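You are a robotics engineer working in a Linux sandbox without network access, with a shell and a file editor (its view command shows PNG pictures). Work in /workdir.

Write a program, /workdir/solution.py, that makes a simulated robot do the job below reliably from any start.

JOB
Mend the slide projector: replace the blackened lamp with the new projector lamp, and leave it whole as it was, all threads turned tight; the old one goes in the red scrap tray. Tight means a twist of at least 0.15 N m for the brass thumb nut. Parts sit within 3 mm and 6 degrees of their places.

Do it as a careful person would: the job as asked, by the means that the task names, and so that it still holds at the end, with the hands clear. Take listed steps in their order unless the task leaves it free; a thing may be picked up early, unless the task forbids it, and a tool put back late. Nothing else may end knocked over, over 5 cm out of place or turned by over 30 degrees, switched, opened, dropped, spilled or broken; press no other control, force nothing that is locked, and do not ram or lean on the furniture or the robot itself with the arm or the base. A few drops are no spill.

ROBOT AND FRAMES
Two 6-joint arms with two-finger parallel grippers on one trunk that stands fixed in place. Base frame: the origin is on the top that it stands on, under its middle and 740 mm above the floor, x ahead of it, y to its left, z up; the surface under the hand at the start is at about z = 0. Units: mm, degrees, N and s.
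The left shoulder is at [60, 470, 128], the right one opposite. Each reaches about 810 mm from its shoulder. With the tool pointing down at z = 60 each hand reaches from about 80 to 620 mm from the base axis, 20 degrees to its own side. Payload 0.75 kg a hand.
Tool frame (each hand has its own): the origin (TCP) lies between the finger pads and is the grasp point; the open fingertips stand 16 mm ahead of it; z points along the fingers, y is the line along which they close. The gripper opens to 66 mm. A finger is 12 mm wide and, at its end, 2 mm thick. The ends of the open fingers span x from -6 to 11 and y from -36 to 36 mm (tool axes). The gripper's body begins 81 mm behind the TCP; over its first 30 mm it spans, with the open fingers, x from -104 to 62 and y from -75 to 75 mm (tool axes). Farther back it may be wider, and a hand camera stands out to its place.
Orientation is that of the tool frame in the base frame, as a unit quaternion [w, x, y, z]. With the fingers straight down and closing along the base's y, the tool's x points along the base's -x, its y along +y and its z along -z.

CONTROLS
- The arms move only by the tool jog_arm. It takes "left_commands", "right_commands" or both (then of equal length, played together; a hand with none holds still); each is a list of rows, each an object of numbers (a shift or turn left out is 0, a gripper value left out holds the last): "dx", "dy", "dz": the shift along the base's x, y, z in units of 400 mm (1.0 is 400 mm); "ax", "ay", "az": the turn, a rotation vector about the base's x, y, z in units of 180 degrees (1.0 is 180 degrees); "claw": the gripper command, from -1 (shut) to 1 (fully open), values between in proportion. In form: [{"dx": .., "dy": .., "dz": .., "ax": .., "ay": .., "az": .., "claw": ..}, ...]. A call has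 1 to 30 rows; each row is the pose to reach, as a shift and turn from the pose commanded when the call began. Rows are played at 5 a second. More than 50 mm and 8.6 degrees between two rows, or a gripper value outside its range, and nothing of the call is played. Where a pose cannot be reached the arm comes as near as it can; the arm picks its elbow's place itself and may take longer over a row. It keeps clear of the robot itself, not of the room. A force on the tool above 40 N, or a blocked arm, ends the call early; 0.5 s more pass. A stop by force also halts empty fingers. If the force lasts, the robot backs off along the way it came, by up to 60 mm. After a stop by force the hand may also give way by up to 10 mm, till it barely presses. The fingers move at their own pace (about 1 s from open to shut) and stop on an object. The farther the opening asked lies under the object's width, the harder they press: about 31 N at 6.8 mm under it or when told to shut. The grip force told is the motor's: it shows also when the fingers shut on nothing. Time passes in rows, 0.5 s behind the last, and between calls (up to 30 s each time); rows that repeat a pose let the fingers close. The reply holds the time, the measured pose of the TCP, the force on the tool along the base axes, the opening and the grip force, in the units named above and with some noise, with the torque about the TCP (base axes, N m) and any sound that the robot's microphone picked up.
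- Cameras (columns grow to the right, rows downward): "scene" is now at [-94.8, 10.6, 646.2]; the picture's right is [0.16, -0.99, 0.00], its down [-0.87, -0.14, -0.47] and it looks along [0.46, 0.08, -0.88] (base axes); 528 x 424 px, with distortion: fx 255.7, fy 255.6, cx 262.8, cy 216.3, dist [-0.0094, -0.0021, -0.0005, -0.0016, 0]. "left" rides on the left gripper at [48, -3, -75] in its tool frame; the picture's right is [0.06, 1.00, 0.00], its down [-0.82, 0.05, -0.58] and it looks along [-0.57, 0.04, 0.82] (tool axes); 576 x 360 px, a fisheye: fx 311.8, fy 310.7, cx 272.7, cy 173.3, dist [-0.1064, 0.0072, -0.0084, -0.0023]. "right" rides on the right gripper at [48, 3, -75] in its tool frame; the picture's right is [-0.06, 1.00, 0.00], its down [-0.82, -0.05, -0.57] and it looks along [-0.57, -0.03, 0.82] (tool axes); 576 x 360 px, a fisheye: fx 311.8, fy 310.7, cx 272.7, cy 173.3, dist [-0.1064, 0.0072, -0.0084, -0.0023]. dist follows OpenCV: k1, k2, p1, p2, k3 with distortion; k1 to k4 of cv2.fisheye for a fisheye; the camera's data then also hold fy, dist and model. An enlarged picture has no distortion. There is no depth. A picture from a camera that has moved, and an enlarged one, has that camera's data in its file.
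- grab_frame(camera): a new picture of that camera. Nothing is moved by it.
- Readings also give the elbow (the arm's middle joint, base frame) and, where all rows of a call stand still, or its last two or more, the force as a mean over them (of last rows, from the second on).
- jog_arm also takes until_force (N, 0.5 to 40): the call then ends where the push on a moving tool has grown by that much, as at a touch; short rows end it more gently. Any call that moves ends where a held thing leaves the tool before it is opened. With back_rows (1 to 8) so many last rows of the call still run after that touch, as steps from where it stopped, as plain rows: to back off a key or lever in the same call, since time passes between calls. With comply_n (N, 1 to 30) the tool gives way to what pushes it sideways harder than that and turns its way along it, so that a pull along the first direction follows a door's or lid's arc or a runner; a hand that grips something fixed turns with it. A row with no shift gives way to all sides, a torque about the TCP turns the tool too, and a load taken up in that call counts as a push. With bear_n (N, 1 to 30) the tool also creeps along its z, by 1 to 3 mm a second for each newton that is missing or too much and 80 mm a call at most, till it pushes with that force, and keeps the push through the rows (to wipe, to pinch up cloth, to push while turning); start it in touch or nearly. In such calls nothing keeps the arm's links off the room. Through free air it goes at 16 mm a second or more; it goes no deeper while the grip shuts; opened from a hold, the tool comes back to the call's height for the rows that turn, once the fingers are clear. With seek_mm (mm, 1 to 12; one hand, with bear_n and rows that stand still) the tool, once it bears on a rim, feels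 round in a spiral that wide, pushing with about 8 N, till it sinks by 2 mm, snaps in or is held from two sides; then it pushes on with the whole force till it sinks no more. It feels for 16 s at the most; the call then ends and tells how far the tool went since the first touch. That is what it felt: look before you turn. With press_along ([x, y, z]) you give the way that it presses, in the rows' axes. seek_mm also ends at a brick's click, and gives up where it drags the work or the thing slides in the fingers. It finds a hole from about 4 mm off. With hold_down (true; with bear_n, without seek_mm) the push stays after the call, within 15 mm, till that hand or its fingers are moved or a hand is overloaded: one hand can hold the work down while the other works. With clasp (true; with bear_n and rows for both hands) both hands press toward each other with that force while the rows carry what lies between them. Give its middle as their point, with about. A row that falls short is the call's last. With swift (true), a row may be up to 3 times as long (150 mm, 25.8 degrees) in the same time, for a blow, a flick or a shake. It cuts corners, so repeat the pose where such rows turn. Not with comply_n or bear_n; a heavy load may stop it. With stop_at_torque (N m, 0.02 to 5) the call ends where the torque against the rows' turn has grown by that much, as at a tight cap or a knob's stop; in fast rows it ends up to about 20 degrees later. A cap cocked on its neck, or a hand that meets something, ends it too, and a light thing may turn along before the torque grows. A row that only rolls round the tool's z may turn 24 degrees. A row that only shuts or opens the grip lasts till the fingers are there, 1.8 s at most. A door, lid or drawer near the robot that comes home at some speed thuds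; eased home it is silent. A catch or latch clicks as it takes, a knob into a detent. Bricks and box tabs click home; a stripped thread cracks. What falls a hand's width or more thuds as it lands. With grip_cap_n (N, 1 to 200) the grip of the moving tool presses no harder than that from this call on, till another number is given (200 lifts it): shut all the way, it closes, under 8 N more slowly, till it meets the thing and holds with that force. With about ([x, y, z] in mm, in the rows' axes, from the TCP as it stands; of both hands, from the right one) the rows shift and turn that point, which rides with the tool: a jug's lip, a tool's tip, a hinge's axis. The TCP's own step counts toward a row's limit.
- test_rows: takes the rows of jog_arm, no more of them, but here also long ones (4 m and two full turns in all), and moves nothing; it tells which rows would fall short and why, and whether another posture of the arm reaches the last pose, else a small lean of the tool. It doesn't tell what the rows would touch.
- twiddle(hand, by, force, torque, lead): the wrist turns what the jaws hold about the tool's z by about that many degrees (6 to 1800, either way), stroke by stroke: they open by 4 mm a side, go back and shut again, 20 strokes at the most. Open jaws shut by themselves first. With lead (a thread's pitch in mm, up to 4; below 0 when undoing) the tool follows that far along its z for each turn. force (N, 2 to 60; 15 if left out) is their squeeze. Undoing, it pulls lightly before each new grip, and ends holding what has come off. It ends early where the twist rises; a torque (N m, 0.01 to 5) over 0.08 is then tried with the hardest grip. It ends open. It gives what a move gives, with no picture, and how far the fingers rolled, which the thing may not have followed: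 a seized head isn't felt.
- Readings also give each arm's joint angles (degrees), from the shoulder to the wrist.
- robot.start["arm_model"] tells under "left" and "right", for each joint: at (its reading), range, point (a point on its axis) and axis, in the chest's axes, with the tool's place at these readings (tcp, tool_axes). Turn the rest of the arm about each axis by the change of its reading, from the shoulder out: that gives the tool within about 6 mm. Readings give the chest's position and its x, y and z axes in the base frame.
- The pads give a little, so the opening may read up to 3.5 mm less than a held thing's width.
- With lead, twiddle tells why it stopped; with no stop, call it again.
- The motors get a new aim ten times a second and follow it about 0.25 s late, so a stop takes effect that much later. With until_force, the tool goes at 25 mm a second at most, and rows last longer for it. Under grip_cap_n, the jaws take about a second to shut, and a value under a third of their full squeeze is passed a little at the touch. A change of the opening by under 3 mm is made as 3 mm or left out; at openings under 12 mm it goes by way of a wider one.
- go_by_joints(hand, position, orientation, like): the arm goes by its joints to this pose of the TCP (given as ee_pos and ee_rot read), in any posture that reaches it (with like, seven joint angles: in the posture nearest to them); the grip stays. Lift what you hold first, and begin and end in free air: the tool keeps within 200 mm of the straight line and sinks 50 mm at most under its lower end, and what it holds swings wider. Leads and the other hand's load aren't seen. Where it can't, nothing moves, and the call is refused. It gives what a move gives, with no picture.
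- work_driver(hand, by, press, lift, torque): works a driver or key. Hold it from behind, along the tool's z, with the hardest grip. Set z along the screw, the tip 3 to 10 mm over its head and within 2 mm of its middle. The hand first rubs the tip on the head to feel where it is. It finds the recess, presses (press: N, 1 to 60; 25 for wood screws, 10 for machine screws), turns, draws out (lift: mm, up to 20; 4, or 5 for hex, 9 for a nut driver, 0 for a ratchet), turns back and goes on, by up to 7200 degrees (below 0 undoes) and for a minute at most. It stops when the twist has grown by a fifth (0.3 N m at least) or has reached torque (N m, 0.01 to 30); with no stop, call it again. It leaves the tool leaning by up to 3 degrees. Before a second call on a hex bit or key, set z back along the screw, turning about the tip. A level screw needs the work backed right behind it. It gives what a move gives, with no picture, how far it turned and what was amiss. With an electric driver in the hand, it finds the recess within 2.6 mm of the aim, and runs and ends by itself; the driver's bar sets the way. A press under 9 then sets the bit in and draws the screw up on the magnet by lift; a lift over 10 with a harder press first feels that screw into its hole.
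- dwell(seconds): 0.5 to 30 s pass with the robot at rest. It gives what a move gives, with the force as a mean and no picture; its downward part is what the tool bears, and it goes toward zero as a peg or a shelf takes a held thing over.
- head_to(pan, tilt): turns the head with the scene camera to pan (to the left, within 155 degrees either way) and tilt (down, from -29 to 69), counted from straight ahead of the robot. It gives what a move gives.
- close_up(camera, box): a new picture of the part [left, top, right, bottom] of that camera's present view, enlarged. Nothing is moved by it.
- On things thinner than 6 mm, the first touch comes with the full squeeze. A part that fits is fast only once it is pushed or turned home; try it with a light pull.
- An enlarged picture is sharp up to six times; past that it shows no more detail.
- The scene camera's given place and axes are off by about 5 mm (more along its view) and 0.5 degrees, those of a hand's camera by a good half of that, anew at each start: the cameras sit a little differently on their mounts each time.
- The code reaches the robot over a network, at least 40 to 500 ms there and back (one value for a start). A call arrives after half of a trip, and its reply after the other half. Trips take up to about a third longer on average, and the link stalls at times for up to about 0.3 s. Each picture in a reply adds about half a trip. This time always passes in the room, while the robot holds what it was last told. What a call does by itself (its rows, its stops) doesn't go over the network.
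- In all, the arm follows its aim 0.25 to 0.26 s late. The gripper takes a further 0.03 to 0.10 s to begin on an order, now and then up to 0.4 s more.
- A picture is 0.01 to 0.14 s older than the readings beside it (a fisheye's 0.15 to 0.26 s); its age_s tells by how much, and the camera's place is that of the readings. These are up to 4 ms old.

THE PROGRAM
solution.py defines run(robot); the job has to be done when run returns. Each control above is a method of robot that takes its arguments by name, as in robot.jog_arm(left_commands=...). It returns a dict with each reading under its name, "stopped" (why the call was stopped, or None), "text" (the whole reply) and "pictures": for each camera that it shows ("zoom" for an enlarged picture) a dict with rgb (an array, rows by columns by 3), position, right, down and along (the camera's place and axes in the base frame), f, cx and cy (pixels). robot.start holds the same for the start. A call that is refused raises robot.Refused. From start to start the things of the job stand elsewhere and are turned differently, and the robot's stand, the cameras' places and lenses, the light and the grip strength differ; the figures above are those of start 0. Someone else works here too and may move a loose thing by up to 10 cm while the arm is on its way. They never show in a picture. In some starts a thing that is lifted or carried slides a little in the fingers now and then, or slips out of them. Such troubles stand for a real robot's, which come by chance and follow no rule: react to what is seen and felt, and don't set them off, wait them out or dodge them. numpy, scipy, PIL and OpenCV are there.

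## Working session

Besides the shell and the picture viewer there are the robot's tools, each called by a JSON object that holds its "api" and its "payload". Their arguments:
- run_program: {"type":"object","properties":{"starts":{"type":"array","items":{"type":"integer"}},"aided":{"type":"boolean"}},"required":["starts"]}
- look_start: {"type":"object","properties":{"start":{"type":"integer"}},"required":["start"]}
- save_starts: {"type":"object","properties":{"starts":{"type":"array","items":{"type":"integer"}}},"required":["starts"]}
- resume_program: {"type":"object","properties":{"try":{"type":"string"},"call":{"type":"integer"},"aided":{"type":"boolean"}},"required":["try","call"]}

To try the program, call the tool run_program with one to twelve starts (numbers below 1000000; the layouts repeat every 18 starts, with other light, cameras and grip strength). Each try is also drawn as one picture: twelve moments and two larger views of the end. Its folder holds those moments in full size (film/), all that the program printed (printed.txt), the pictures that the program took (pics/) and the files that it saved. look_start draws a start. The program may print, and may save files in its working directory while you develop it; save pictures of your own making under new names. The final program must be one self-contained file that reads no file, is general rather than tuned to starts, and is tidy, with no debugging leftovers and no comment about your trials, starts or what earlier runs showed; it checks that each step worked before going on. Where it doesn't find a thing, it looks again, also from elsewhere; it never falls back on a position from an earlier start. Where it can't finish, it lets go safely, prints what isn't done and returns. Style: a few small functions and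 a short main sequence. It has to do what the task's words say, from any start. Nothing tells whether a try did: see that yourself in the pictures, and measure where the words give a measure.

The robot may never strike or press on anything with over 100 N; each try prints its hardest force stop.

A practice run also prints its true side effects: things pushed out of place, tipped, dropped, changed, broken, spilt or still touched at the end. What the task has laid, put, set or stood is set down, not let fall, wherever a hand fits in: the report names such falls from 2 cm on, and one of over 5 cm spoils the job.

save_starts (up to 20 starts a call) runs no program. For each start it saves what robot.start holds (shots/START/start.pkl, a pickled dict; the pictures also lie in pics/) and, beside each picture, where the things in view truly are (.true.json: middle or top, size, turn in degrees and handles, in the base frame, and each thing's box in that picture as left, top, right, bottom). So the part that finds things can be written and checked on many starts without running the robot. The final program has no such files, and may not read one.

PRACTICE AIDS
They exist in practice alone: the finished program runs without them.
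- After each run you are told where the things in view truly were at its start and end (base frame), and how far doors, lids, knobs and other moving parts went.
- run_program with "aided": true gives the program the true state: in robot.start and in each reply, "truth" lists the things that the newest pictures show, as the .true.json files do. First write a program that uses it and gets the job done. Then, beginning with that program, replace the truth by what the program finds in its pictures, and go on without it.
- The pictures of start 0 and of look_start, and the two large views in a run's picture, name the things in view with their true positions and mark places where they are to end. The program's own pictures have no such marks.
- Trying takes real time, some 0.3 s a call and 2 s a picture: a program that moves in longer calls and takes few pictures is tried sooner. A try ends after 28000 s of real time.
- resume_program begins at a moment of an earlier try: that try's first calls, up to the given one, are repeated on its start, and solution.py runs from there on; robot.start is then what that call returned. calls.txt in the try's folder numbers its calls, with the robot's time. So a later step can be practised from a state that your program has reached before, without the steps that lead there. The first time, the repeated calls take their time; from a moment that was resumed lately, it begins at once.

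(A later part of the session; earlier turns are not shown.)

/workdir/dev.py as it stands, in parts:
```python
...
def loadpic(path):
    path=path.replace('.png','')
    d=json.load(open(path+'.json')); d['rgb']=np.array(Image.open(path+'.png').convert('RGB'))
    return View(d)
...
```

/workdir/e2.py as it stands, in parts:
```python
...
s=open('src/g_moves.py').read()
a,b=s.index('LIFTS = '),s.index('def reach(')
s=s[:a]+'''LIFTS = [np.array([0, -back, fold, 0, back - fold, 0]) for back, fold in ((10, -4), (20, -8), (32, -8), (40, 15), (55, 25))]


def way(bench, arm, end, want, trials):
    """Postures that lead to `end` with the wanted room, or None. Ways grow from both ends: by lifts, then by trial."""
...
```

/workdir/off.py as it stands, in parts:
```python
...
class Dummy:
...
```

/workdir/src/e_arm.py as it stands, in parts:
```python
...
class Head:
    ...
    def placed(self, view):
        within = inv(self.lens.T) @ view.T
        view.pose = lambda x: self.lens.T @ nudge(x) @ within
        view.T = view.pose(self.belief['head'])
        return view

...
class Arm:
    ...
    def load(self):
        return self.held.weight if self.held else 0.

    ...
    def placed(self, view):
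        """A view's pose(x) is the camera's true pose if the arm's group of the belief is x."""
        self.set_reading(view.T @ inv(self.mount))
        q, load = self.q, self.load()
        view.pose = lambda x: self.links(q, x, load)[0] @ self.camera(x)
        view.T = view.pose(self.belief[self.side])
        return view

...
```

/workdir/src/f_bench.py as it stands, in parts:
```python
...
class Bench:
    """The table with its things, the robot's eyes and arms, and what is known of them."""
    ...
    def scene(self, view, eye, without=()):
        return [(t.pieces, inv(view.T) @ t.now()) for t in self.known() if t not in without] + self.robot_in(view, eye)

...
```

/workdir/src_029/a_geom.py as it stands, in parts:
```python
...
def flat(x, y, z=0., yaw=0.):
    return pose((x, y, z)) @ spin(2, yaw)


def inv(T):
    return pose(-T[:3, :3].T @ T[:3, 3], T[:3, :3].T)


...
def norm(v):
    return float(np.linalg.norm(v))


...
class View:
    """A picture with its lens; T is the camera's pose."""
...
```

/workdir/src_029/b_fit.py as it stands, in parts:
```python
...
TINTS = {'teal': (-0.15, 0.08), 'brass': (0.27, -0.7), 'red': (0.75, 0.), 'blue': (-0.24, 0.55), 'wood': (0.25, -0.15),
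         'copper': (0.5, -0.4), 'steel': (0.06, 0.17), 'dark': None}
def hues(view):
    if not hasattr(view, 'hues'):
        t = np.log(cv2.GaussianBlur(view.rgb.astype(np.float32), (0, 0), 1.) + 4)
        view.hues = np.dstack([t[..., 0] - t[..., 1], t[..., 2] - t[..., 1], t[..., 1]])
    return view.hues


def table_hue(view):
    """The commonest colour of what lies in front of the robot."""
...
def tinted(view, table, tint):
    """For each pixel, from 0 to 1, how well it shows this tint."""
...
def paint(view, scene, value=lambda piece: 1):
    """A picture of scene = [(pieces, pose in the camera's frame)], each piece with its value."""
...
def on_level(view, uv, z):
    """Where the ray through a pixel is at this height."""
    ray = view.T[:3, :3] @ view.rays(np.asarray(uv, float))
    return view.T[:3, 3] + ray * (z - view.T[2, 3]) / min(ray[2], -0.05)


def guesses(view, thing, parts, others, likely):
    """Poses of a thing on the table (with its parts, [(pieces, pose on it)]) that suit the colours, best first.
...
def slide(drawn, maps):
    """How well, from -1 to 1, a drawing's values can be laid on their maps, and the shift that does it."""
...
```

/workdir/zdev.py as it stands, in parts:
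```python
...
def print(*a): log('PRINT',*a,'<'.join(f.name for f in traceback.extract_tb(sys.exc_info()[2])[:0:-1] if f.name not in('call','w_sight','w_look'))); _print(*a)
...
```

```bash
cd /workdir && cat src/b_fit.py
```

```text
# ---------------------------------------------------------------- shapes, and fitting them to pictures

class Solid:
    """A convex piece. Its sharp edges always show, its blunt ones only as an outline."""

    def __init__(self, pts, tint=None, sharp=40., hides=True, shows=True):
        self.pts = np.asarray(pts, float)
        self.tint, self.hides, self.shows = tint, hides, shows
        hull = ConvexHull(self.pts)
        self.planes = np.unique(hull.equations.round(5) + (0, 0, 0, 0.1), axis=0)
        face, corner = np.nonzero(hull.neighbors > np.arange(len(hull.neighbors))[:, None])
        sides = np.stack([hull.equations[face, :3], hull.equations[hull.neighbors[face, corner], :3]], 1)
        ends = np.stack([hull.simplices[face, (corner + 1) % 3], hull.simplices[face, (corner + 2) % 3]], 1)
        bend = (sides[:, 0] * sides[:, 1]).sum(1)
        real = bend < 0.99999
        self.ends, self.sides = ends[real], sides[real]
        self.sharp = bend[real] < np.cos(np.radians(sharp))
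        self.centre = (self.pts.max(0) + self.pts.min(0)) / 2
        self.radius = np.linalg.norm(self.pts - self.centre, axis=1).max()

    def edges(self, eye):
        facing = np.einsum('nsk,nk->ns', self.sides, eye - self.pts[self.ends[:, 0]]) > 0
        return self.ends[(facing[:, 0] != facing[:, 1]) | (self.sharp & facing[:, 0])]

    def span(self, eye, rays):
        """Where the rays enter and leave the piece, in units of their length."""
        slope = rays @ self.planes[:, :3].T
        with np.errstate(divide='ignore', invalid='ignore'):
            t = -(self.planes[:, :3] @ eye + self.planes[:, 3]) / np.where(slope == 0, 1e-12, slope)
        return np.where(slope < 0, t, -1e9).max(1), np.where(slope >= 0, t, 1e9).min(1)


class Mark:
    """A line on a surface that faces along `normal`: a hole's rim, a slot, a seam."""
    hides, shows, tint = False, True, None

    def __init__(self, pts, normal, closed=True):
        self.pts, self.normal = np.asarray(pts, float), np.asarray(normal, float)
        i = np.arange(len(self.pts) - (not closed))
        self.ends = np.stack([i, (i + 1) % len(self.pts)], 1)

    def edges(self, eye):
        return self.ends[unit(eye - self.pts[self.ends[:, 0]]) @ self.normal > 0.08]


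def box(x, y, z, round_=0., **kw):
    corners = np.array([(a, b, c) for a in x for b in y for c in z], float)
    if not round_:
        return Solid(corners, **kw)
    out = np.sign(corners - corners.mean(0))
    ball = unit([(i, j, 3 - i - j) for i in range(4) for j in range(4 - i)])
    return Solid(((corners - round_ * out)[:, None] + round_ * out[:, None] * ball).reshape(-1, 3), **kw)


def ring(r, h, at=(0, 0), axis='z', n=32):
    a = np.arange(n) * 2 * np.pi / n
    u, v, w = at[0] + r * np.cos(a), at[1] + r * np.sin(a), np.full(n, float(h))
    return np.column_stack({'z': (u, v, w), 'x': (w, u, v), 'y': (u, w, v)}[axis])


def lathe(profile, at=(0, 0), axis='z', n=32, **kw):
    return Solid(np.vstack([ring(r, h, at, axis, n) for r, h in profile]), **kw)


def hidden(things, q, slack=0.8):
    """Which of the points q lie behind a piece of things = [(pieces, pose)], all in the camera's frame."""
    out = np.zeros(len(q), bool)
    far = np.linalg.norm(q, axis=1)
    for pieces, T in things:
        eye, rays = inv(T)[:3, 3], (q / far[:, None]) @ T[:3, :3]
        for s in pieces:
            if s.hides:
                to = s.centre - eye
                near = np.nonzero(~out & (to @ to - (rays @ to) ** 2 < s.radius ** 2))[0]
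                if len(near):
                    enter, leave = s.span(eye, rays[near])
                    out[near[(np.minimum(leave, far[near]) - np.maximum(enter, 0) > slack)]] = True
    return out


def outline(view, things, used, step):
    """Points about `step` pixels apart on the visible edges of the used things.

    Rows: thing, piece, first corner, second corner, way between them, point (3), way ahead (3)."""
    rows = []
    for k in used:
        pieces, T = things[k]
        eye = inv(T)[:3, 3]
        for j, s in enumerate(pieces):
            ends = s.edges(eye) if s.shows else ()
            if not len(ends):
                continue
            a, b = s.pts[ends[:, 0]], s.pts[ends[:, 1]]
            qa, qb = apply(T, a), apply(T, b)
            size = np.linalg.norm(view.pixels(qa) - view.pixels(qb), axis=1)
            size = np.where((qa[:, 2] > 8) & (qb[:, 2] > 8), np.minimum(size, 2000), 0)
            total = np.cumsum(size)
            at = np.arange(step / 2, total[-1], step)
            e = np.searchsorted(total, at)
            t = (1 - (total[e] - at) / size[e])[:, None]
            rows.append(np.column_stack([np.full(len(e), k), np.full(len(e), j), ends[e], t,
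                                         a[e] + t * (b[e] - a[e]), unit(b[e] - a[e])]))
    rows = np.vstack(rows) if rows else np.zeros((0, 11))
    q = placed(rows, [T for _, T in things])
    keep = view.inside(view.pixels(q), 3) & (q[:, 2] > 0.42 * np.linalg.norm(q, axis=1))
    rows, q = rows[keep], q[keep]
    return rows[~hidden(things, q)]


def placed(rows, poses, ahead=0.):
    T = np.asarray(poses)[rows[:, 0].astype(int)]
    return np.einsum('nij,nj->ni', T[:, :3, :3], rows[:, 5:8] + ahead * rows[:, 8:11]) + T[:, :3, 3]


def tones(view):
    """The picture in tones that make edges in shade and in light about equally strong."""
    if not hasattr(view, 'tones'):
        rgb = cv2.GaussianBlur(view.rgb.astype(np.float32), (0, 0), 0.8)
        t = np.log(rgb + 0.25 * np.median(rgb) + 4)
        grey = t.mean(2, keepdims=True)
        view.tones = np.ascontiguousarray(grey + 1.6 * (t - grey))
    return view.tones


def across(view, rows, poses, reach):
    """Pixels and normals of outline points, and the strength of edges up to `reach` pixels to both sides."""
    uv = view.pixels(placed(rows, poses))
    along = unit(view.pixels(placed(rows, poses, 0.2)) - uv)
    normal = along[:, ::-1] * (1, -1)
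    s = np.arange(-reach - 2, reach + 3)
    total = 0
    for side in (-2, -1, 0, 1, 2):
        at = (uv + side * along)[:, None] + s[None, :, None] * normal[:, None]
        total = total + cv2.remap(tones(view), at.astype(np.float32), None, cv2.INTER_LINEAR,
                                  borderMode=cv2.BORDER_REPLICATE) / 5
    return uv, normal, np.linalg.norm(total[:, 2:] - total[:, :-2], axis=2) / 2


EDGE = 0.022        # strength from which a change of tone counts as an edge


def match(view, rows, poses, spread):
    """For each outline point the likeliest edge: its pixel, the normal and a weight."""
    reach = int(2.5 * spread + 2)
    uv, normal, g = across(view, rows, poses, reach)
    mid = g[:, 1:-1]
    s = np.arange(-reach, reach + 1)
    clear = mid ** 2 / (mid ** 2 + (2 * EDGE) ** 2)
    score = np.where((mid >= g[:, :-2]) & (mid > g[:, 2:]) & (mid > EDGE / 2), clear, 0) * np.exp(-0.5 * (s / spread) ** 2)
    best, i = score.argmax(1), np.arange(len(uv))
    lo, top, hi = g[i, best], g[i, best + 1], g[i, best + 2]
    off = s[best] + np.clip(0.5 * (hi - lo) / np.maximum(2 * top - lo - hi, 1e-9), -0.5, 0.5)
    return uv + off[:, None] * normal, normal, np.where(score[i, best] > 0, clear[i, best], 0)


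class Fit:
    """Moves the things in one or more views till their edges lie on the pictures' edges.

    scenes(x) gives for each view its things as [(pieces, pose in the camera's frame)]; x is drawn
    toward 0 with the given spread; `used` tells which things count, the others only hide."""

    def __init__(self, views, scenes, spread, used, x=None, steps=(8, 5, 3, 2, 1.5, 1.5), gap_px=5):
        spread = np.asarray(spread, float)
        prior = np.diag(spread ** -2.) if spread.ndim == 1 else np.linalg.inv(spread)
        self.views, self.scenes = views, scenes
        self.x = np.zeros(len(prior)) if x is None else np.array(x, float)
        self.info = np.zeros_like(prior)
        for px in steps:
            self.rows = [outline(v, s, used, gap_px * (2 if px > 3 else 1)) for v, s in zip(views, scenes(self.x))]
            if sum(map(len, self.rows)) < 6:
                self.off = self.weight = self.thing = np.zeros(0)
                break
            self.found = [match(v, r, [T for _, T in s], px) if len(r) else (np.zeros((0, 2)),) * 2 + (np.zeros(0),)
                          for v, r, s in zip(views, self.rows, scenes(self.x))]
            self.weight = np.concatenate([f[2] for f in self.found])
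            self.thing = np.concatenate([r[:, 0] for r in self.rows])
            start, off = self.x, self.misses(self.x)
            J = np.column_stack([(self.misses(start + d) - off) / 0.01 for d in 0.01 * np.eye(len(start))])
            for _ in range(4):
                self.off = off + J @ (self.x - start)
                w = self.weight / (1 + (self.off / (0.5 * px)) ** 2) / (4 * max(px / 1.5, 1))
                self.info = J.T @ (J * w[:, None])
                self.x = self.x - np.linalg.solve(self.info + prior, J.T @ (w * self.off) + prior @ self.x)
        self.cov = np.linalg.inv(self.info + prior)

    def misses(self, x):
        return np.concatenate([((v.pixels(placed(r, [T for _, T in s])) - f[0]) * f[1]).sum(1)
                               for v, r, s, f in zip(self.views, self.rows, self.scenes(x), self.found)])

    def share(self, thing=None, px=1.2):
        """The part of the outline (of that thing) that lies on an edge; a short outline counts less."""
        of = self.thing == thing if thing is not None else self.thing >= 0
        return float(np.sum((np.abs(self.off[of]) < px) & (self.weight[of] > 0.15)) / max(of.sum(), 30))


def shifts(view, things, used, reach, most=4):
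    """The turns of the camera (about its own x and y) that best slide the outline onto edges."""
    rows = outline(view, things, used, 8)
    if len(rows) < 6:
        return [np.zeros(3)]
    uv, normal, _ = across(view, rows, [T for _, T in things], 1)
    gx, gy = (cv2.Sobel(tones(view), cv2.CV_32F, i, 1 - i) / 8 for i in (1, 0))
    way = np.round(np.arctan2(normal[:, 1], normal[:, 0]) / np.pi * 8).astype(int) % 8
    score = np.zeros((2 * reach + 1,) * 2, np.float32)
    for k in set(way):
        c, s = np.cos(k * np.pi / 8), np.sin(k * np.pi / 8)
        g = np.maximum(((c * gx + s * gy) ** 2 - 3 * (c * gy - s * gx) ** 2).sum(2), 0).astype(np.float32)
        g = np.pad(cv2.GaussianBlur(cv2.dilate(g / (g + 4 * EDGE ** 2), np.ones((3, 3))), (0, 0), 2.5), reach)
        for u, v in uv[way == k].round().astype(int):
            score += g[v:v + 2 * reach + 1, u:u + 2 * reach + 1]
    v, u = np.nonzero(score >= cv2.dilate(score, np.ones((11, 11))))
    best = np.argsort(-score[v, u])[:most]
    a, b = view.rays(uv.mean(0) + np.column_stack([u[best], v[best]]) - reach), view.rays(uv.mean(0))
    return list(np.degrees(np.cross(a, b)))


# ---------------------------------------------------------------- colours, and finding things by them
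# Tints are log(red / green) and log(blue / green), counted from the table's in the same camera.

TINTS = {'teal': (-0.15, 0.08), 'brass': (0.27, -0.7), 'red': (0.75, 0.), 'blue': (-0.24, 0.55), 'wood': (0.25, -0.15),
         'copper': (0.5, -0.4), 'steel': (0.06, 0.17), 'dark': None}


def hues(view):
    if not hasattr(view, 'hues'):
        t = np.log(cv2.GaussianBlur(view.rgb.astype(np.float32), (0, 0), 1.) + 4)
        view.hues = np.dstack([t[..., 0] - t[..., 1], t[..., 2] - t[..., 1], t[..., 1]])
    return view.hues


def table_hue(view):
    """The commonest colour of what lies in front of the robot."""
    spots = np.mgrid[0:450:8, -400:400:8, 0:1].reshape(3, -1).T
    q = apply(inv(view.T), spots)
    uv = view.pixels(q).round().astype(int)
    uv = uv[view.inside(uv) & (q[:, 2] > 50)]
    seen = hues(view)[uv[:, 1], uv[:, 0]]
    seen = seen[seen[:, 2] > np.percentile(seen[:, 2], 80) - 0.6]
    hue = np.median(seen, 0)
    for reach in (0.12, 0.08, 0.05, 0.05):
        hue = np.median(seen[np.linalg.norm(seen[:, :2] - hue[:2], axis=1) < reach], 0)
    return hue


def tinted(view, table, tint):
    """For each pixel, from 0 to 1, how well it shows this tint."""
    off = hues(view) - table.astype(np.float32)
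    light = np.clip(2.5 * off[..., 2] + 2.6, 0, 1)
    if tint == 'dark':
        return 1 - np.clip(2.5 * off[..., 2] + 1.7, 0, 1)
    if tint == 'table':
        return light * np.exp(-0.5 * ((off[..., :2] ** 2).sum(2) / 0.04 ** 2 + np.maximum(off[..., 2], 0) ** 2 / 0.2 ** 2))
    want = np.float32(TINTS[tint])
    much = np.clip(off[..., :2] @ want / (want @ want), 0.7, 1.7)
    near = np.exp(-0.5 * ((off[..., :2] - much[..., None] * want) ** 2).sum(2) / (0.02 + 0.2 * norm(want)) ** 2)
    return near * light if tint == 'steel' else near


def paint(view, scene, value=lambda piece: 1):
    """A picture of scene = [(pieces, pose in the camera's frame)], each piece with its value."""
    out = np.zeros((view.h, view.w), np.uint8)
    pieces = [(s, apply(T, s.pts)) for some, T in scene for s in some if isinstance(s, Solid)]
    for s, q in sorted(pieces, key=lambda p: -np.linalg.norm(p[1], axis=1).mean()):
        if q[:, 2].max() > 20:
            cv2.fillConvexPoly(out, cv2.convexHull(np.clip(view.pixels(q), -4000, 4000).round().astype(np.int32)), value(s))
    return out


def on_level(view, uv, z):
    """Where the ray through a pixel is at this height."""
    ray = view.T[:3, :3] @ view.rays(np.asarray(uv, float))
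    return view.T[:3, 3] + ray * (z - view.T[2, 3]) / min(ray[2], -0.05)


def guesses(view, thing, parts, others, likely):
    """Poses of a thing on the table (with its parts, [(pieces, pose on it)]) that suit the colours, best first.

    others: what else is known to be in the picture; likely(point) tells where the thing may be."""
    names, table, eye = list(TINTS), table_hue(view), inv(view.T)
    unknown = cv2.dilate(paint(view, others), np.ones((3, 3))) > 0
    maps = {k: np.where(unknown, 0, 2 * tinted(view, table, k) ** 0.5 - 1).astype(np.float32)
            for k in {s.tint for some, _ in parts for s in some if s.tint}}
    _, _, stats, centres = cv2.connectedComponentsWithStats(np.uint8(maps[thing.tint] > 0.3))
    blobs = [centres[i] for i in np.argsort(-stats[:, 4]) if i and stats[i, 4] > 5]
    out = []
    for rest in thing.rests:
        middle = apply(rest, thing.centre)
        period = thing.period if rest[2, 2] ** 2 > 0.5 else 360
        for seed in [p for p in (on_level(view, uv, middle[2]) for uv in blobs[:60]) if likely(p)][:5]:
            for yaw in np.arange(0, max(period, 1), 12):
                T = thing.resting(seed, yaw, rest)
                drawn = paint(view, [(some, eye @ T @ at) for some, at in parts], lambda s: names.index(s.tint) + 1 if s.tint else 99)
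                cover, shift = slide(drawn, {names.index(k) + 1: m for k, m in maps.items()})
                out.append((cover, pose(on_level(view, view.pixels(apply(eye, seed)) + shift, seed[2]) - seed) @ T))
    distinct = []
    for cover, T in sorted(out, key=lambda g: -g[0]):
        if cover > 0.05 and likely(apply(T, thing.centre)) and all(norm(gap(T, other) * (1, 1, 1, 0.8, 0.8, 0.8)) > 30 for other in distinct):
            distinct.append(T)
        if len(distinct) == 4:
            break
    return distinct


def slide(drawn, maps):
    """How well, from -1 to 1, a drawing's values can be laid on their maps, and the shift that does it."""
    x, y, w, h = cv2.boundingRect(drawn)
    if w * h < 9 or w * h > drawn.size * 0.9:
        return -1., np.zeros(2)
    r, total, weight = int(0.5 * max(w, h)) + 2, 0, 0
    for value, m in maps.items():
        mask = np.float32(drawn[y:y + h, x:x + w] == value)
        if mask.any():
            window = cv2.getRectSubPix(m, (w + 2 * r, h + 2 * r), (x + (w - 1) / 2, y + (h - 1) / 2))
            total = total + cv2.matchTemplate(window, mask, cv2.TM_CCORR) / mask.sum() ** 0.7
            weight += mask.sum() ** 0.3
    if not weight:
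        return -1., np.zeros(2)
    _, best, _, at = cv2.minMaxLoc(total)
    return best / weight, np.array(at, float) - r
```

```bash
cd /workdir && ls runs/034_start9011/pics | head -8; cat t12.py | head -40; cat src/a_geom.py | sed -n 75,142p
```

```text
000_left.json
000_left.png
000_right.json
000_right.png
000_scene.json
000_scene.png
002_scene.json
002_scene.png
from off import *
import re
for run in sorted(glob.glob('runs/02[78]_*')):
    Q=pickle.load(open(run+'/q.pkl','rb')); L=[l for l in open(run+'/log.txt') if re.match(r'[0-9.]+ [lr] ',l)]
    if len(Q)<100: continue
    assert len(Q)==len(L)
    st=pickle.load(open(run+'/start.pkl','rb')); ch={s:Chain(st,s) for s in('left','right')}
    side=max(('left','right'),key=lambda s:sum(x[0]==s for x in Q)); c=ch[side]; rows=[]
    for x,l in zip(Q,L):
        if x[0]!=side or x[7] or not x[1].startswith('go'): continue
        F=np.array(eval(re.search(r'F(\[.*?\])',l).group(1))); q=x[3]
        J=(c.tool(q+0.01*np.eye(6))[:,:3,3]-c.tool(q)[:3,3])/np.radians(0.01)/1000
        rows.append((J@F,x[4]-q,c.rises(q)/np.radians(300)))
    tau,lag,lev=(np.array(k) for k in zip(*rows)); out=[]
    for j in (0,1,2,4):
        A=np.c_[tau[:,j],lev[:,j],np.ones(len(tau))]; k=np.linalg.lstsq(A,lag[:,j],rcond=None)[0]; out.append((round(float(-57.3/k[0])),round(float(np.std(A@k-lag[:,j])),2)))
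    print(run,out)

def bearing(v):
    return np.degrees(np.arctan2(v[1], v[0]))


def wrap(a, period=360.):
    return (a + period / 2) % period - period / 2


def unit(v):
    v = np.asarray(v, float)
    return v / np.maximum(np.linalg.norm(v, axis=-1, keepdims=True), 1e-9)


def norm(v):
    return float(np.linalg.norm(v))


# ---------------------------------------------------------------- pictures

class View:
    """A picture with its lens; T is the camera's pose."""

    def __init__(self, pic):
        self.rgb = np.asarray(pic['rgb'])
        self.h, self.w = self.rgb.shape[:2]
        axes = np.column_stack([pic['right'], pic['down'], pic['along']])
        self.T = pose(pic['position'], Rotation.from_matrix(axes).as_matrix())
        self.f = np.array([pic['f'], pic.get('fy', pic['f'])])
        self.c = np.array([pic['cx'], pic['cy']])
        self.dist = pic.get('dist')
        self.fisheye = pic.get('model') == 'fisheye'

    def pixels(self, q):
        """Pixels of points given in the camera's frame."""
        q = np.asarray(q, float)
        k = self.dist
        if self.fisheye:
            r = np.maximum(np.hypot(q[..., 0], q[..., 1]), 1e-9)
            a = np.arctan2(r, q[..., 2])
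            b = np.minimum(a, 1.15) ** 2
            xy = q[..., :2] * (a * (1 + b * (k[0] + b * (k[1] + b * (k[2] + b * k[3])))) / r)[..., None]
        else:
            xy = q[..., :2] / np.maximum(q[..., 2:], 1.)
            if k is not None:
                x, y = xy[..., 0], xy[..., 1]
                b = np.minimum(x * x + y * y, 3.)
                s = 1 + b * (k[0] + b * (k[1] + b * k[4]))
                xy = np.stack([x * s + 2 * k[2] * x * y + k[3] * (b + 2 * x * x),
                               y * s + k[2] * (b + 2 * y * y) + 2 * k[3] * x * y], -1)
        return xy * self.f + self.c

    def rays(self, uv):
        """Unit rays, in the camera's frame, through these pixels."""
        want = (np.asarray(uv, float) - self.c) / self.f
        xy = want.copy()
        for _ in range(12):
            if self.fisheye:
                a = np.maximum(np.linalg.norm(xy, axis=-1, keepdims=True), 1e-9)
                q = np.concatenate([xy / a * np.sin(a), np.cos(a)], -1)
            else:
                q = unit(np.concatenate([xy, np.ones_like(xy[..., :1])], -1))
            xy = xy + want - (self.pixels(q * 1000) - self.c) / self.f
        return q

    def inside(self, uv, margin=0):
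        return ((uv[..., 0] >= margin) & (uv[..., 0] <= self.w - 1 - margin) &
                (uv[..., 1] >= margin) & (uv[..., 1] <= self.h - 1 - margin))
```

```bash
cd /workdir && cat off.py; python3 - <<'E'
import cv2,glob,numpy as np
fs=sorted(glob.glob('runs/034_start9011/pics/*_scene.png'));print(fs[:6])
ims=[cv2.imread(f) for f in fs[:4]]
cv2.imwrite('pics/a.png',np.vstack([np.hstack(ims[:2]),np.hstack(ims[2:4])]))
E
```

```text
"""offline helpers: rebuild a bench from a run"""
from dev import *
OPT={}
import builtins,base64,zlib,traceback
_src=open('/workdir/zdev.py').read()
exec(_src[_src.index('SH=[FINGERS'):_src.index('def flush')])
class Dummy:
    Refused=KeyError
    def __init__(s,start): s.start=start
def rundir(run): return glob.glob(f'/workdir/runs/{run}*')[0]
def start_of(run):
    n=int(rundir(run).split('start')[1]); p=f'/workdir/shots/{n}/start.pkl'
    if os.path.exists(p): return pickle.load(open(p,'rb'))
    st=pickle.load(open(rundir(run)+'/start.pkl','rb')); return st
def rawbench(run,n,raw={}):
    if run not in raw: raw[run]=pickle.load(open(rundir(run)+'/raw.pkl','rb'))
    r=raw[run][n]; b=Bench(Dummy(start_of(run))); restore(b,r['state'])
    v=View.__new__(View); v.__dict__=dict(r['view'])
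    eye={'head':b.head,'left':b.arms[0],'right':b.arms[1]}[r['eye']]
    return b,v,eye
def scatter(pts,title='',ylim=None,W=420,H=300):
    """pts: (x,y,rgb,size)"""
    im=np.full((H,W,3),255,np.uint8); xs=np.array([p[0] for p in pts]); ys=np.array([p[1] for p in pts])
    x0,x1=xs.min()-1e-3,xs.max()+1e-3; y0,y1=ylim or (ys.min()-1e-3,ys.max()+1e-3)
    P=lambda x,y:(int(35+(x-x0)/(x1-x0)*(W-45)),int(H-18-(y-y0)/(y1-y0)*(H-30)))
    for y in np.linspace(y0,y1,9): cv2.line(im,P(x0,y),P(x1,y),(220,220,220)); cv2.putText(im,f'{y:.2f}',(0,P(x0,y)[1]+3),0,.33,(0,0,0))
    for x in np.linspace(x0,x1,5): cv2.putText(im,f'{x:.0f}',(P(x,y0)[0]-12,H-4),0,.35,(0,0,0))
    for x,y,c,s in pts: cv2.circle(im,P(x,y),s,c,-1 if s<4 else 1,cv2.LINE_AA)
    cv2.putText(im,title,(40,12),0,.45,(0,0,0)); return im
['runs/034_start9011/pics/000_scene.png', 'runs/034_start9011/pics/002_scene.png', 'runs/034_start9011/pics/003_scene.png', 'runs/034_start9011/pics/069_scene.png', 'runs/034_start9011/pics/070_scene.png', 'runs/034_start9011/pics/126_scene.png']
```

View /workdir/pics/a.png

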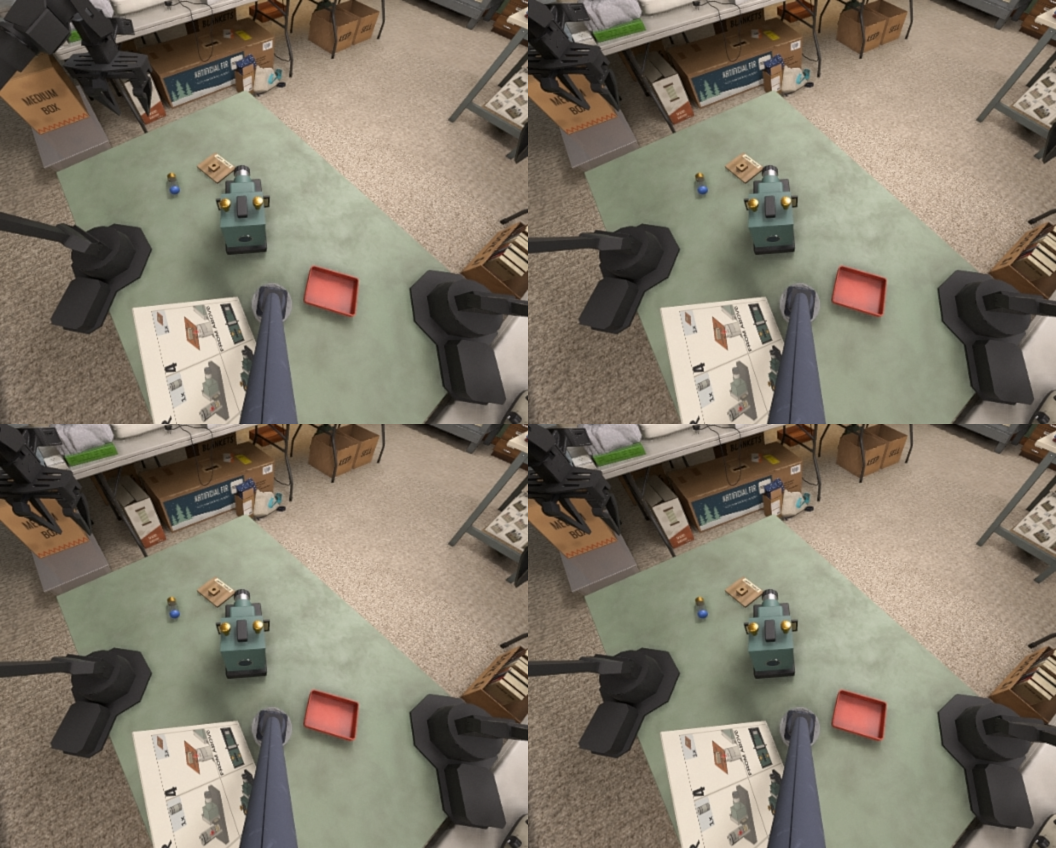

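```bash
cd /workdir && cat dev.py | head -30; ls shots | tr '\n' ' '; cat > t13.py <<'E'
from dev import *
import json
for f in sorted(glob.glob('runs/0[23]*_start*/pics/000_scene.png'))+sorted(glob.glob('shots/*/pics/*scene.png')):
    j=json.load(open(f[:-4]+'.json')); j['rgb']=cv2.imread(f)[...,::-1]
    v=View(j); print(f.split('/')[1],table_hue(v).round(2),end=' | ')
E
python3 t13.py
```

```text
import json,pickle,glob,os,sys,time
from PIL import Image
for _f in sorted(glob.glob('/workdir/src/[a-y]_*.py')): exec(compile(open(_f).read(),_f,'exec'))
np.set_printoptions(precision=2,suppress=True,linewidth=200)
def loadpic(path):
    path=path.replace('.png','')
    d=json.load(open(path+'.json')); d['rgb']=np.array(Image.open(path+'.png').convert('RGB'))
    return View(d)
def crop(im,box,scale,grid=20):
    if isinstance(im,str): im=np.array(Image.open(im).convert('RGB'))
    l,t,r,b=box
    c=cv2.resize(im[t:b,l:r],None,fx=scale,fy=scale,interpolation=cv2.INTER_CUBIC)
    if grid:
      for x in range((l//grid+1)*grid,r,grid):
        X=int((x-l+.5)*scale); cv2.line(c,(X,0),(X,8),(255,255,0),1); cv2.putText(c,str(x),(X-10,20),0,.35,(255,255,0))
      for y in range((t//grid+1)*grid,b,grid):
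        Y=int((y-t+.5)*scale); cv2.line(c,(0,Y),(8,Y),(255,255,0),1); cv2.putText(c,str(y),(10,Y+4),0,.35,(255,255,0))
    return c
def overlay(view,things,scale=1.5,step=4,gain=1.0,used=None):
    im=cv2.resize(np.clip(view.rgb*gain,0,255).astype(np.uint8),None,fx=scale,fy=scale,interpolation=cv2.INTER_CUBIC)
    rows=outline(view,things,used if used is not None else range(len(things)),step)
    if len(rows):
      uv=view.pixels(placed(rows,[T for _,T in things]))
      cols=[(255,0,255),(255,255,0),(0,255,255),(255,60,60),(80,255,80),(255,255,255)]
      for r,p in zip(rows,uv):
        p=(p+.5)*scale-.5
        cv2.circle(im,(int(p[0]*16),int(p[1]*16)),10,cols[int(r[0])%6],-1,cv2.LINE_AA,4)
    return im
def sheet(ims,out='pics/a.png',cols=3):
    w=max(i.shape[1] for i in ims);h=max(i.shape[0] for i in ims)
0 1 10 11 12 13 14 15 16 17 2 3 4 5 6 7 8 9 024_start1 [-0.07 -0.16  5.05] | 024_start2 [ 0.04 -0.2   5.16] | 024_start8 [-0.04 -0.2   5.06] | 024_start9 [-0.05 -0.16  5.11] | 025_start0 [-0.07 -0.17  5.01] | 026_start2 [ 0.04 -0.2   5.16] | 027_start2 [ 0.04 -0.2   5.16] | 027_start3 [-0.05 -0.15  4.96] | 027_start8 [-0.04 -0.2   5.06] | 027_start9 [-0.05 -0.16  5.11] | 028_start22 [-0.04 -0.17  5.09] | 028_start23 [-0.07 -0.17  5.12] | 028_start24 [-0.03 -0.16  5.05] | 028_start25 [-0.03 -0.2   5.1 ] | 028_start26 [-0.04 -0.16  5.16] | 028_start28 [-0.05 -0.17  5.09] | 029_start29 [-0.02 -0.19  5.16] | 029_start30 [-0.04 -0.17  5.12] | 029_start31 [-0.06 -0.17  5.05] | 029_start32 [-0.03 -0.16  5.21] | 029_start33 [-0.06 -0.18  5.19] | 029_start42 [-0.07 -0.16  5.03] | 034_start1006 [-0.09 -0.15  5.01] | 034_start1007 [-0.07 -0.16  5.07] | 034_start1008 [-0.06 -0.16  5.02] | 034_start1009 [-0.07 -0.16  5.08] | 034_start2000 [-0.03 -0.18  5.05] | 034_start3009 [-0.05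 -0.17  5.05] | 034_start4004 [-0.07 -0.16  5.15] | 034_start5011 [-0.07 -0.13  5.07] | 034_start6001 [-0.07 -0.17  5.03] | 034_start7008 [-0.02 -0.21  5.02] | 034_start8002 [-0.03 -0.16  5.15] | 034_start9011 [-0.03 -0.14  5.12] | 0 [-0.07 -0.17  5.01] | 1 [-0.07 -0.16  5.05] | 10 [-0.09 -0.15  5.13] | 11 [-0.06 -0.16  5.09] | 12 [-0.01 -0.17  5.2 ] | 13 [-0.07 -0.14  5.11] | 14 [-0.07 -0.11  5.09] | 15 [-0.04 -0.17  5.1 ] | 16 [-0.04 -0.2   4.92] | 17 [-0.06 -0.19  5.01] | 2 [ 0.04 -0.2   5.16] | 3 [-0.05 -0.15  4.96] | 4 [-0.04 -0.15  5.13] | 5 [-0.02 -0.18  5.14] | 6 [-0.04 -0.19  5.04] | 7 [-0.   -0.21  5.03] | 8 [-0.04 -0.2   5.06] | 9 [-0.05 -0.16  5.11] | 
```

```bash
cd /workdir && cat > t13.py <<'E'
from off import *
ims=[]
for f in sorted(glob.glob('runs/034_start9011/pics/*_scene.png'))[:6]:
    v=loadpic(f); t=table_hue(v); H=hues(v)
    print(f[-13:],t.round(2),'hood',H[228:240,228:236].mean((0,1))-t, H[195:200,232:250].mean((0,1))-t,'tab',H[200:220,290:320].mean((0,1)),'carpet',H[100:150,380:420].mean((0,1)))
    ims.append(np.uint8(255*tinted(v,t,'teal')))
cv2.imwrite('pics/a.png',np.vstack([np.hstack(ims[:2]),np.hstack(ims[2:4])]))
E
python3 t13.py
```

```text
000_scene.png [-0.03 -0.14  5.12] hood [-0.17  0.03 -0.69] [-0.04  0.11 -0.38] tab [-0.03 -0.12  5.23] carpet [ 0.11 -0.12  5.18]
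002_scene.png [-0.03 -0.14  5.11] hood [-0.17  0.04 -0.69] [-0.04  0.1  -0.38] tab [-0.03 -0.12  5.23] carpet [ 0.11 -0.12  5.17]
003_scene.png [-0.03 -0.14  5.11] hood [-0.17  0.03 -0.69] [-0.04  0.11 -0.38] tab [-0.03 -0.12  5.23] carpet [ 0.11 -0.12  5.17]
069_scene.png [-0.03 -0.14  5.12] hood [-0.16  0.04 -0.71] [-0.04  0.1  -0.39] tab [-0.03 -0.12  5.23] carpet [ 0.11 -0.12  5.17]
070_scene.png [-0.03 -0.14  5.12] hood [-0.16  0.04 -0.71] [-0.04  0.11 -0.39] tab [-0.03 -0.12  5.23] carpet [ 0.11 -0.12  5.17]
126_scene.png [-0.03 -0.14  5.12] hood [-0.17  0.04 -0.7 ] [-0.04  0.11 -0.39] tab [-0.03 -0.12  5.23] carpet [ 0.11 -0.12  5.17]
```

```bash
cd /workdir && cat > t13.py <<'E'
from off import *
st=pickle.load(open('runs/034_start9011/start.pkl','rb'))
b=Bench(Dummy(st))
v=b.head.placed(loadpic('runs/034_start9011/pics/002_scene.png'))
t=table_hue(v); m=2*tinted(v,t,'teal')**.5-1
others=b.scene(v,b.head,[b.projector,*b.things])
unk=cv2.dilate(paint(v,others),np.ones((3,3)))>0
m=np.where(unk,0,m)
_,_,stats,centres=cv2.connectedComponentsWithStats(np.uint8(m>0.3))
for i in np.argsort(-stats[:,4])[1:14]: print(stats[i,4],centres[i],on_level(v,centres[i],87))
im=v.rgb.copy(); im[unk]=im[unk]//2+np.uint8((100,0,0))
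cv2.imwrite('pics/a.png',cv2.resize(np.hstack([im[...,::-1],cv2.cvtColor(np.uint8(127*(m+1)),cv2.COLOR_GRAY2BGR)]),None,fx=1.5,fy=1.5))
thing=b.projector; parts=[t for t in b.things if t.on is thing]
print(guesses(v,thing,[(thing.pieces,np.eye(4))]+[(t.pieces,t.T) for t in parts],others,lambda p:norm(p)<750))
E
python3 t13.py
```

```text
2127 [242.43 216.66] [200.08 112.02  87.  ]
271 [180.56  90.31] [710.37 456.82  87.  ]
109 [274.47  76.29] [858.24 109.84  87.  ]
44 [229.48 315.57] [-49.18  91.66  87.  ]
28 [237.29 337.43] [-88.89  65.72  87.  ]
26 [233.62 327.23] [-70.76  77.62  87.  ]
5 [178.6 185.4] [273.89 317.22  87.  ]
3 [175. 195.] [239.8  316.45  87.  ]
[]
```

View /workdir/pics/a.png

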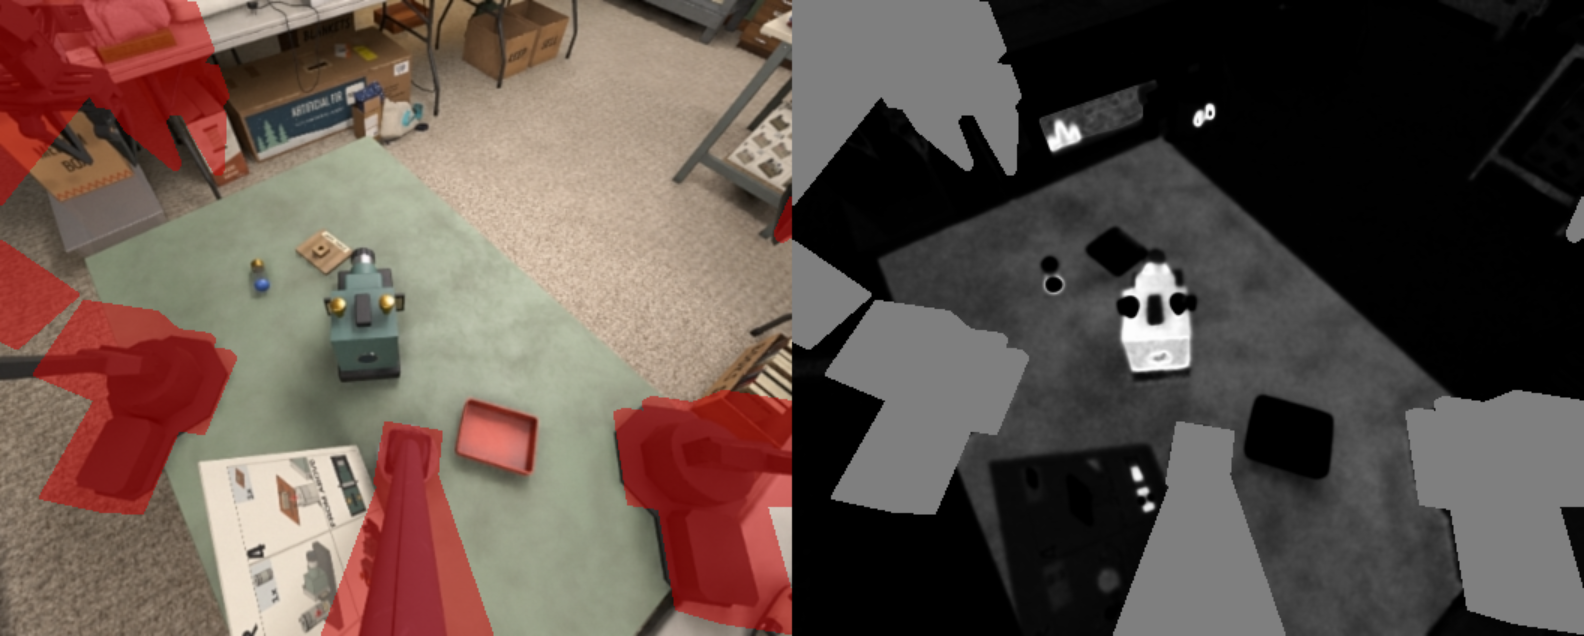

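```bash
cd /workdir && cat > t13.py <<'E'
from off import *
st=pickle.load(open('runs/034_start9011/start.pkl','rb'))
b=Bench(Dummy(st))
v=b.head.placed(loadpic('runs/034_start9011/pics/002_scene.png'))
others=b.scene(v,b.head,[b.projector,*b.things])
thing=b.projector; parts=[t for t in b.things if t.on is thing]
parts=[(thing.pieces,np.eye(4))]+[(t.pieces,t.T) for t in parts]
names=list(TINTS); table=table_hue(v)
maps={k:(2*tinted(v,table,k)**.5-1).astype(np.float32) for k in {s.tint for some,_ in parts for s in some if s.tint}}
T=flat(190,103,0,13)
drawn=paint(v,[(some,inv(v.T)@T@at) for some,at in parts],lambda s:names.index(s.tint)+1 if s.tint else 99)
for k,m in maps.items(): print(k,(drawn==names.index(k)+1).sum(),m[drawn==names.index(k)+1].mean())
print(slide(drawn,{names.index(k)+1:m for k,m in maps.items()}))
cols=np.random.default_rng(1).integers(0,255,(100,3)).astype(np.uint8); cols[0]=0
cv2.imwrite('pics/a.png',cv2.resize(np.hstack([v.rgb[150:270,200:290,::-1],cols[drawn][150:270,200:290]]),None,fx=5,fy=5,interpolation=0))
E
python3 t13.py 2>&1 | tail -12
```

```text
/workdir/t13.py:12: RuntimeWarning: Mean of empty slice.
  for k,m in maps.items(): print(k,(drawn==names.index(k)+1).sum(),m[drawn==names.index(k)+1].mean())
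numpy/_core/_methods.py:144: RuntimeWarning: invalid value encountered in divide
  ret = ret.dtype.type(ret / rcount)
steel 0 nan
copper 716 -0.9322728
dark 860 0.42581865
brass 256 0.059096396
teal 1549 0.574715
(np.float32(0.1900222), array([-2.,  2.]))
```

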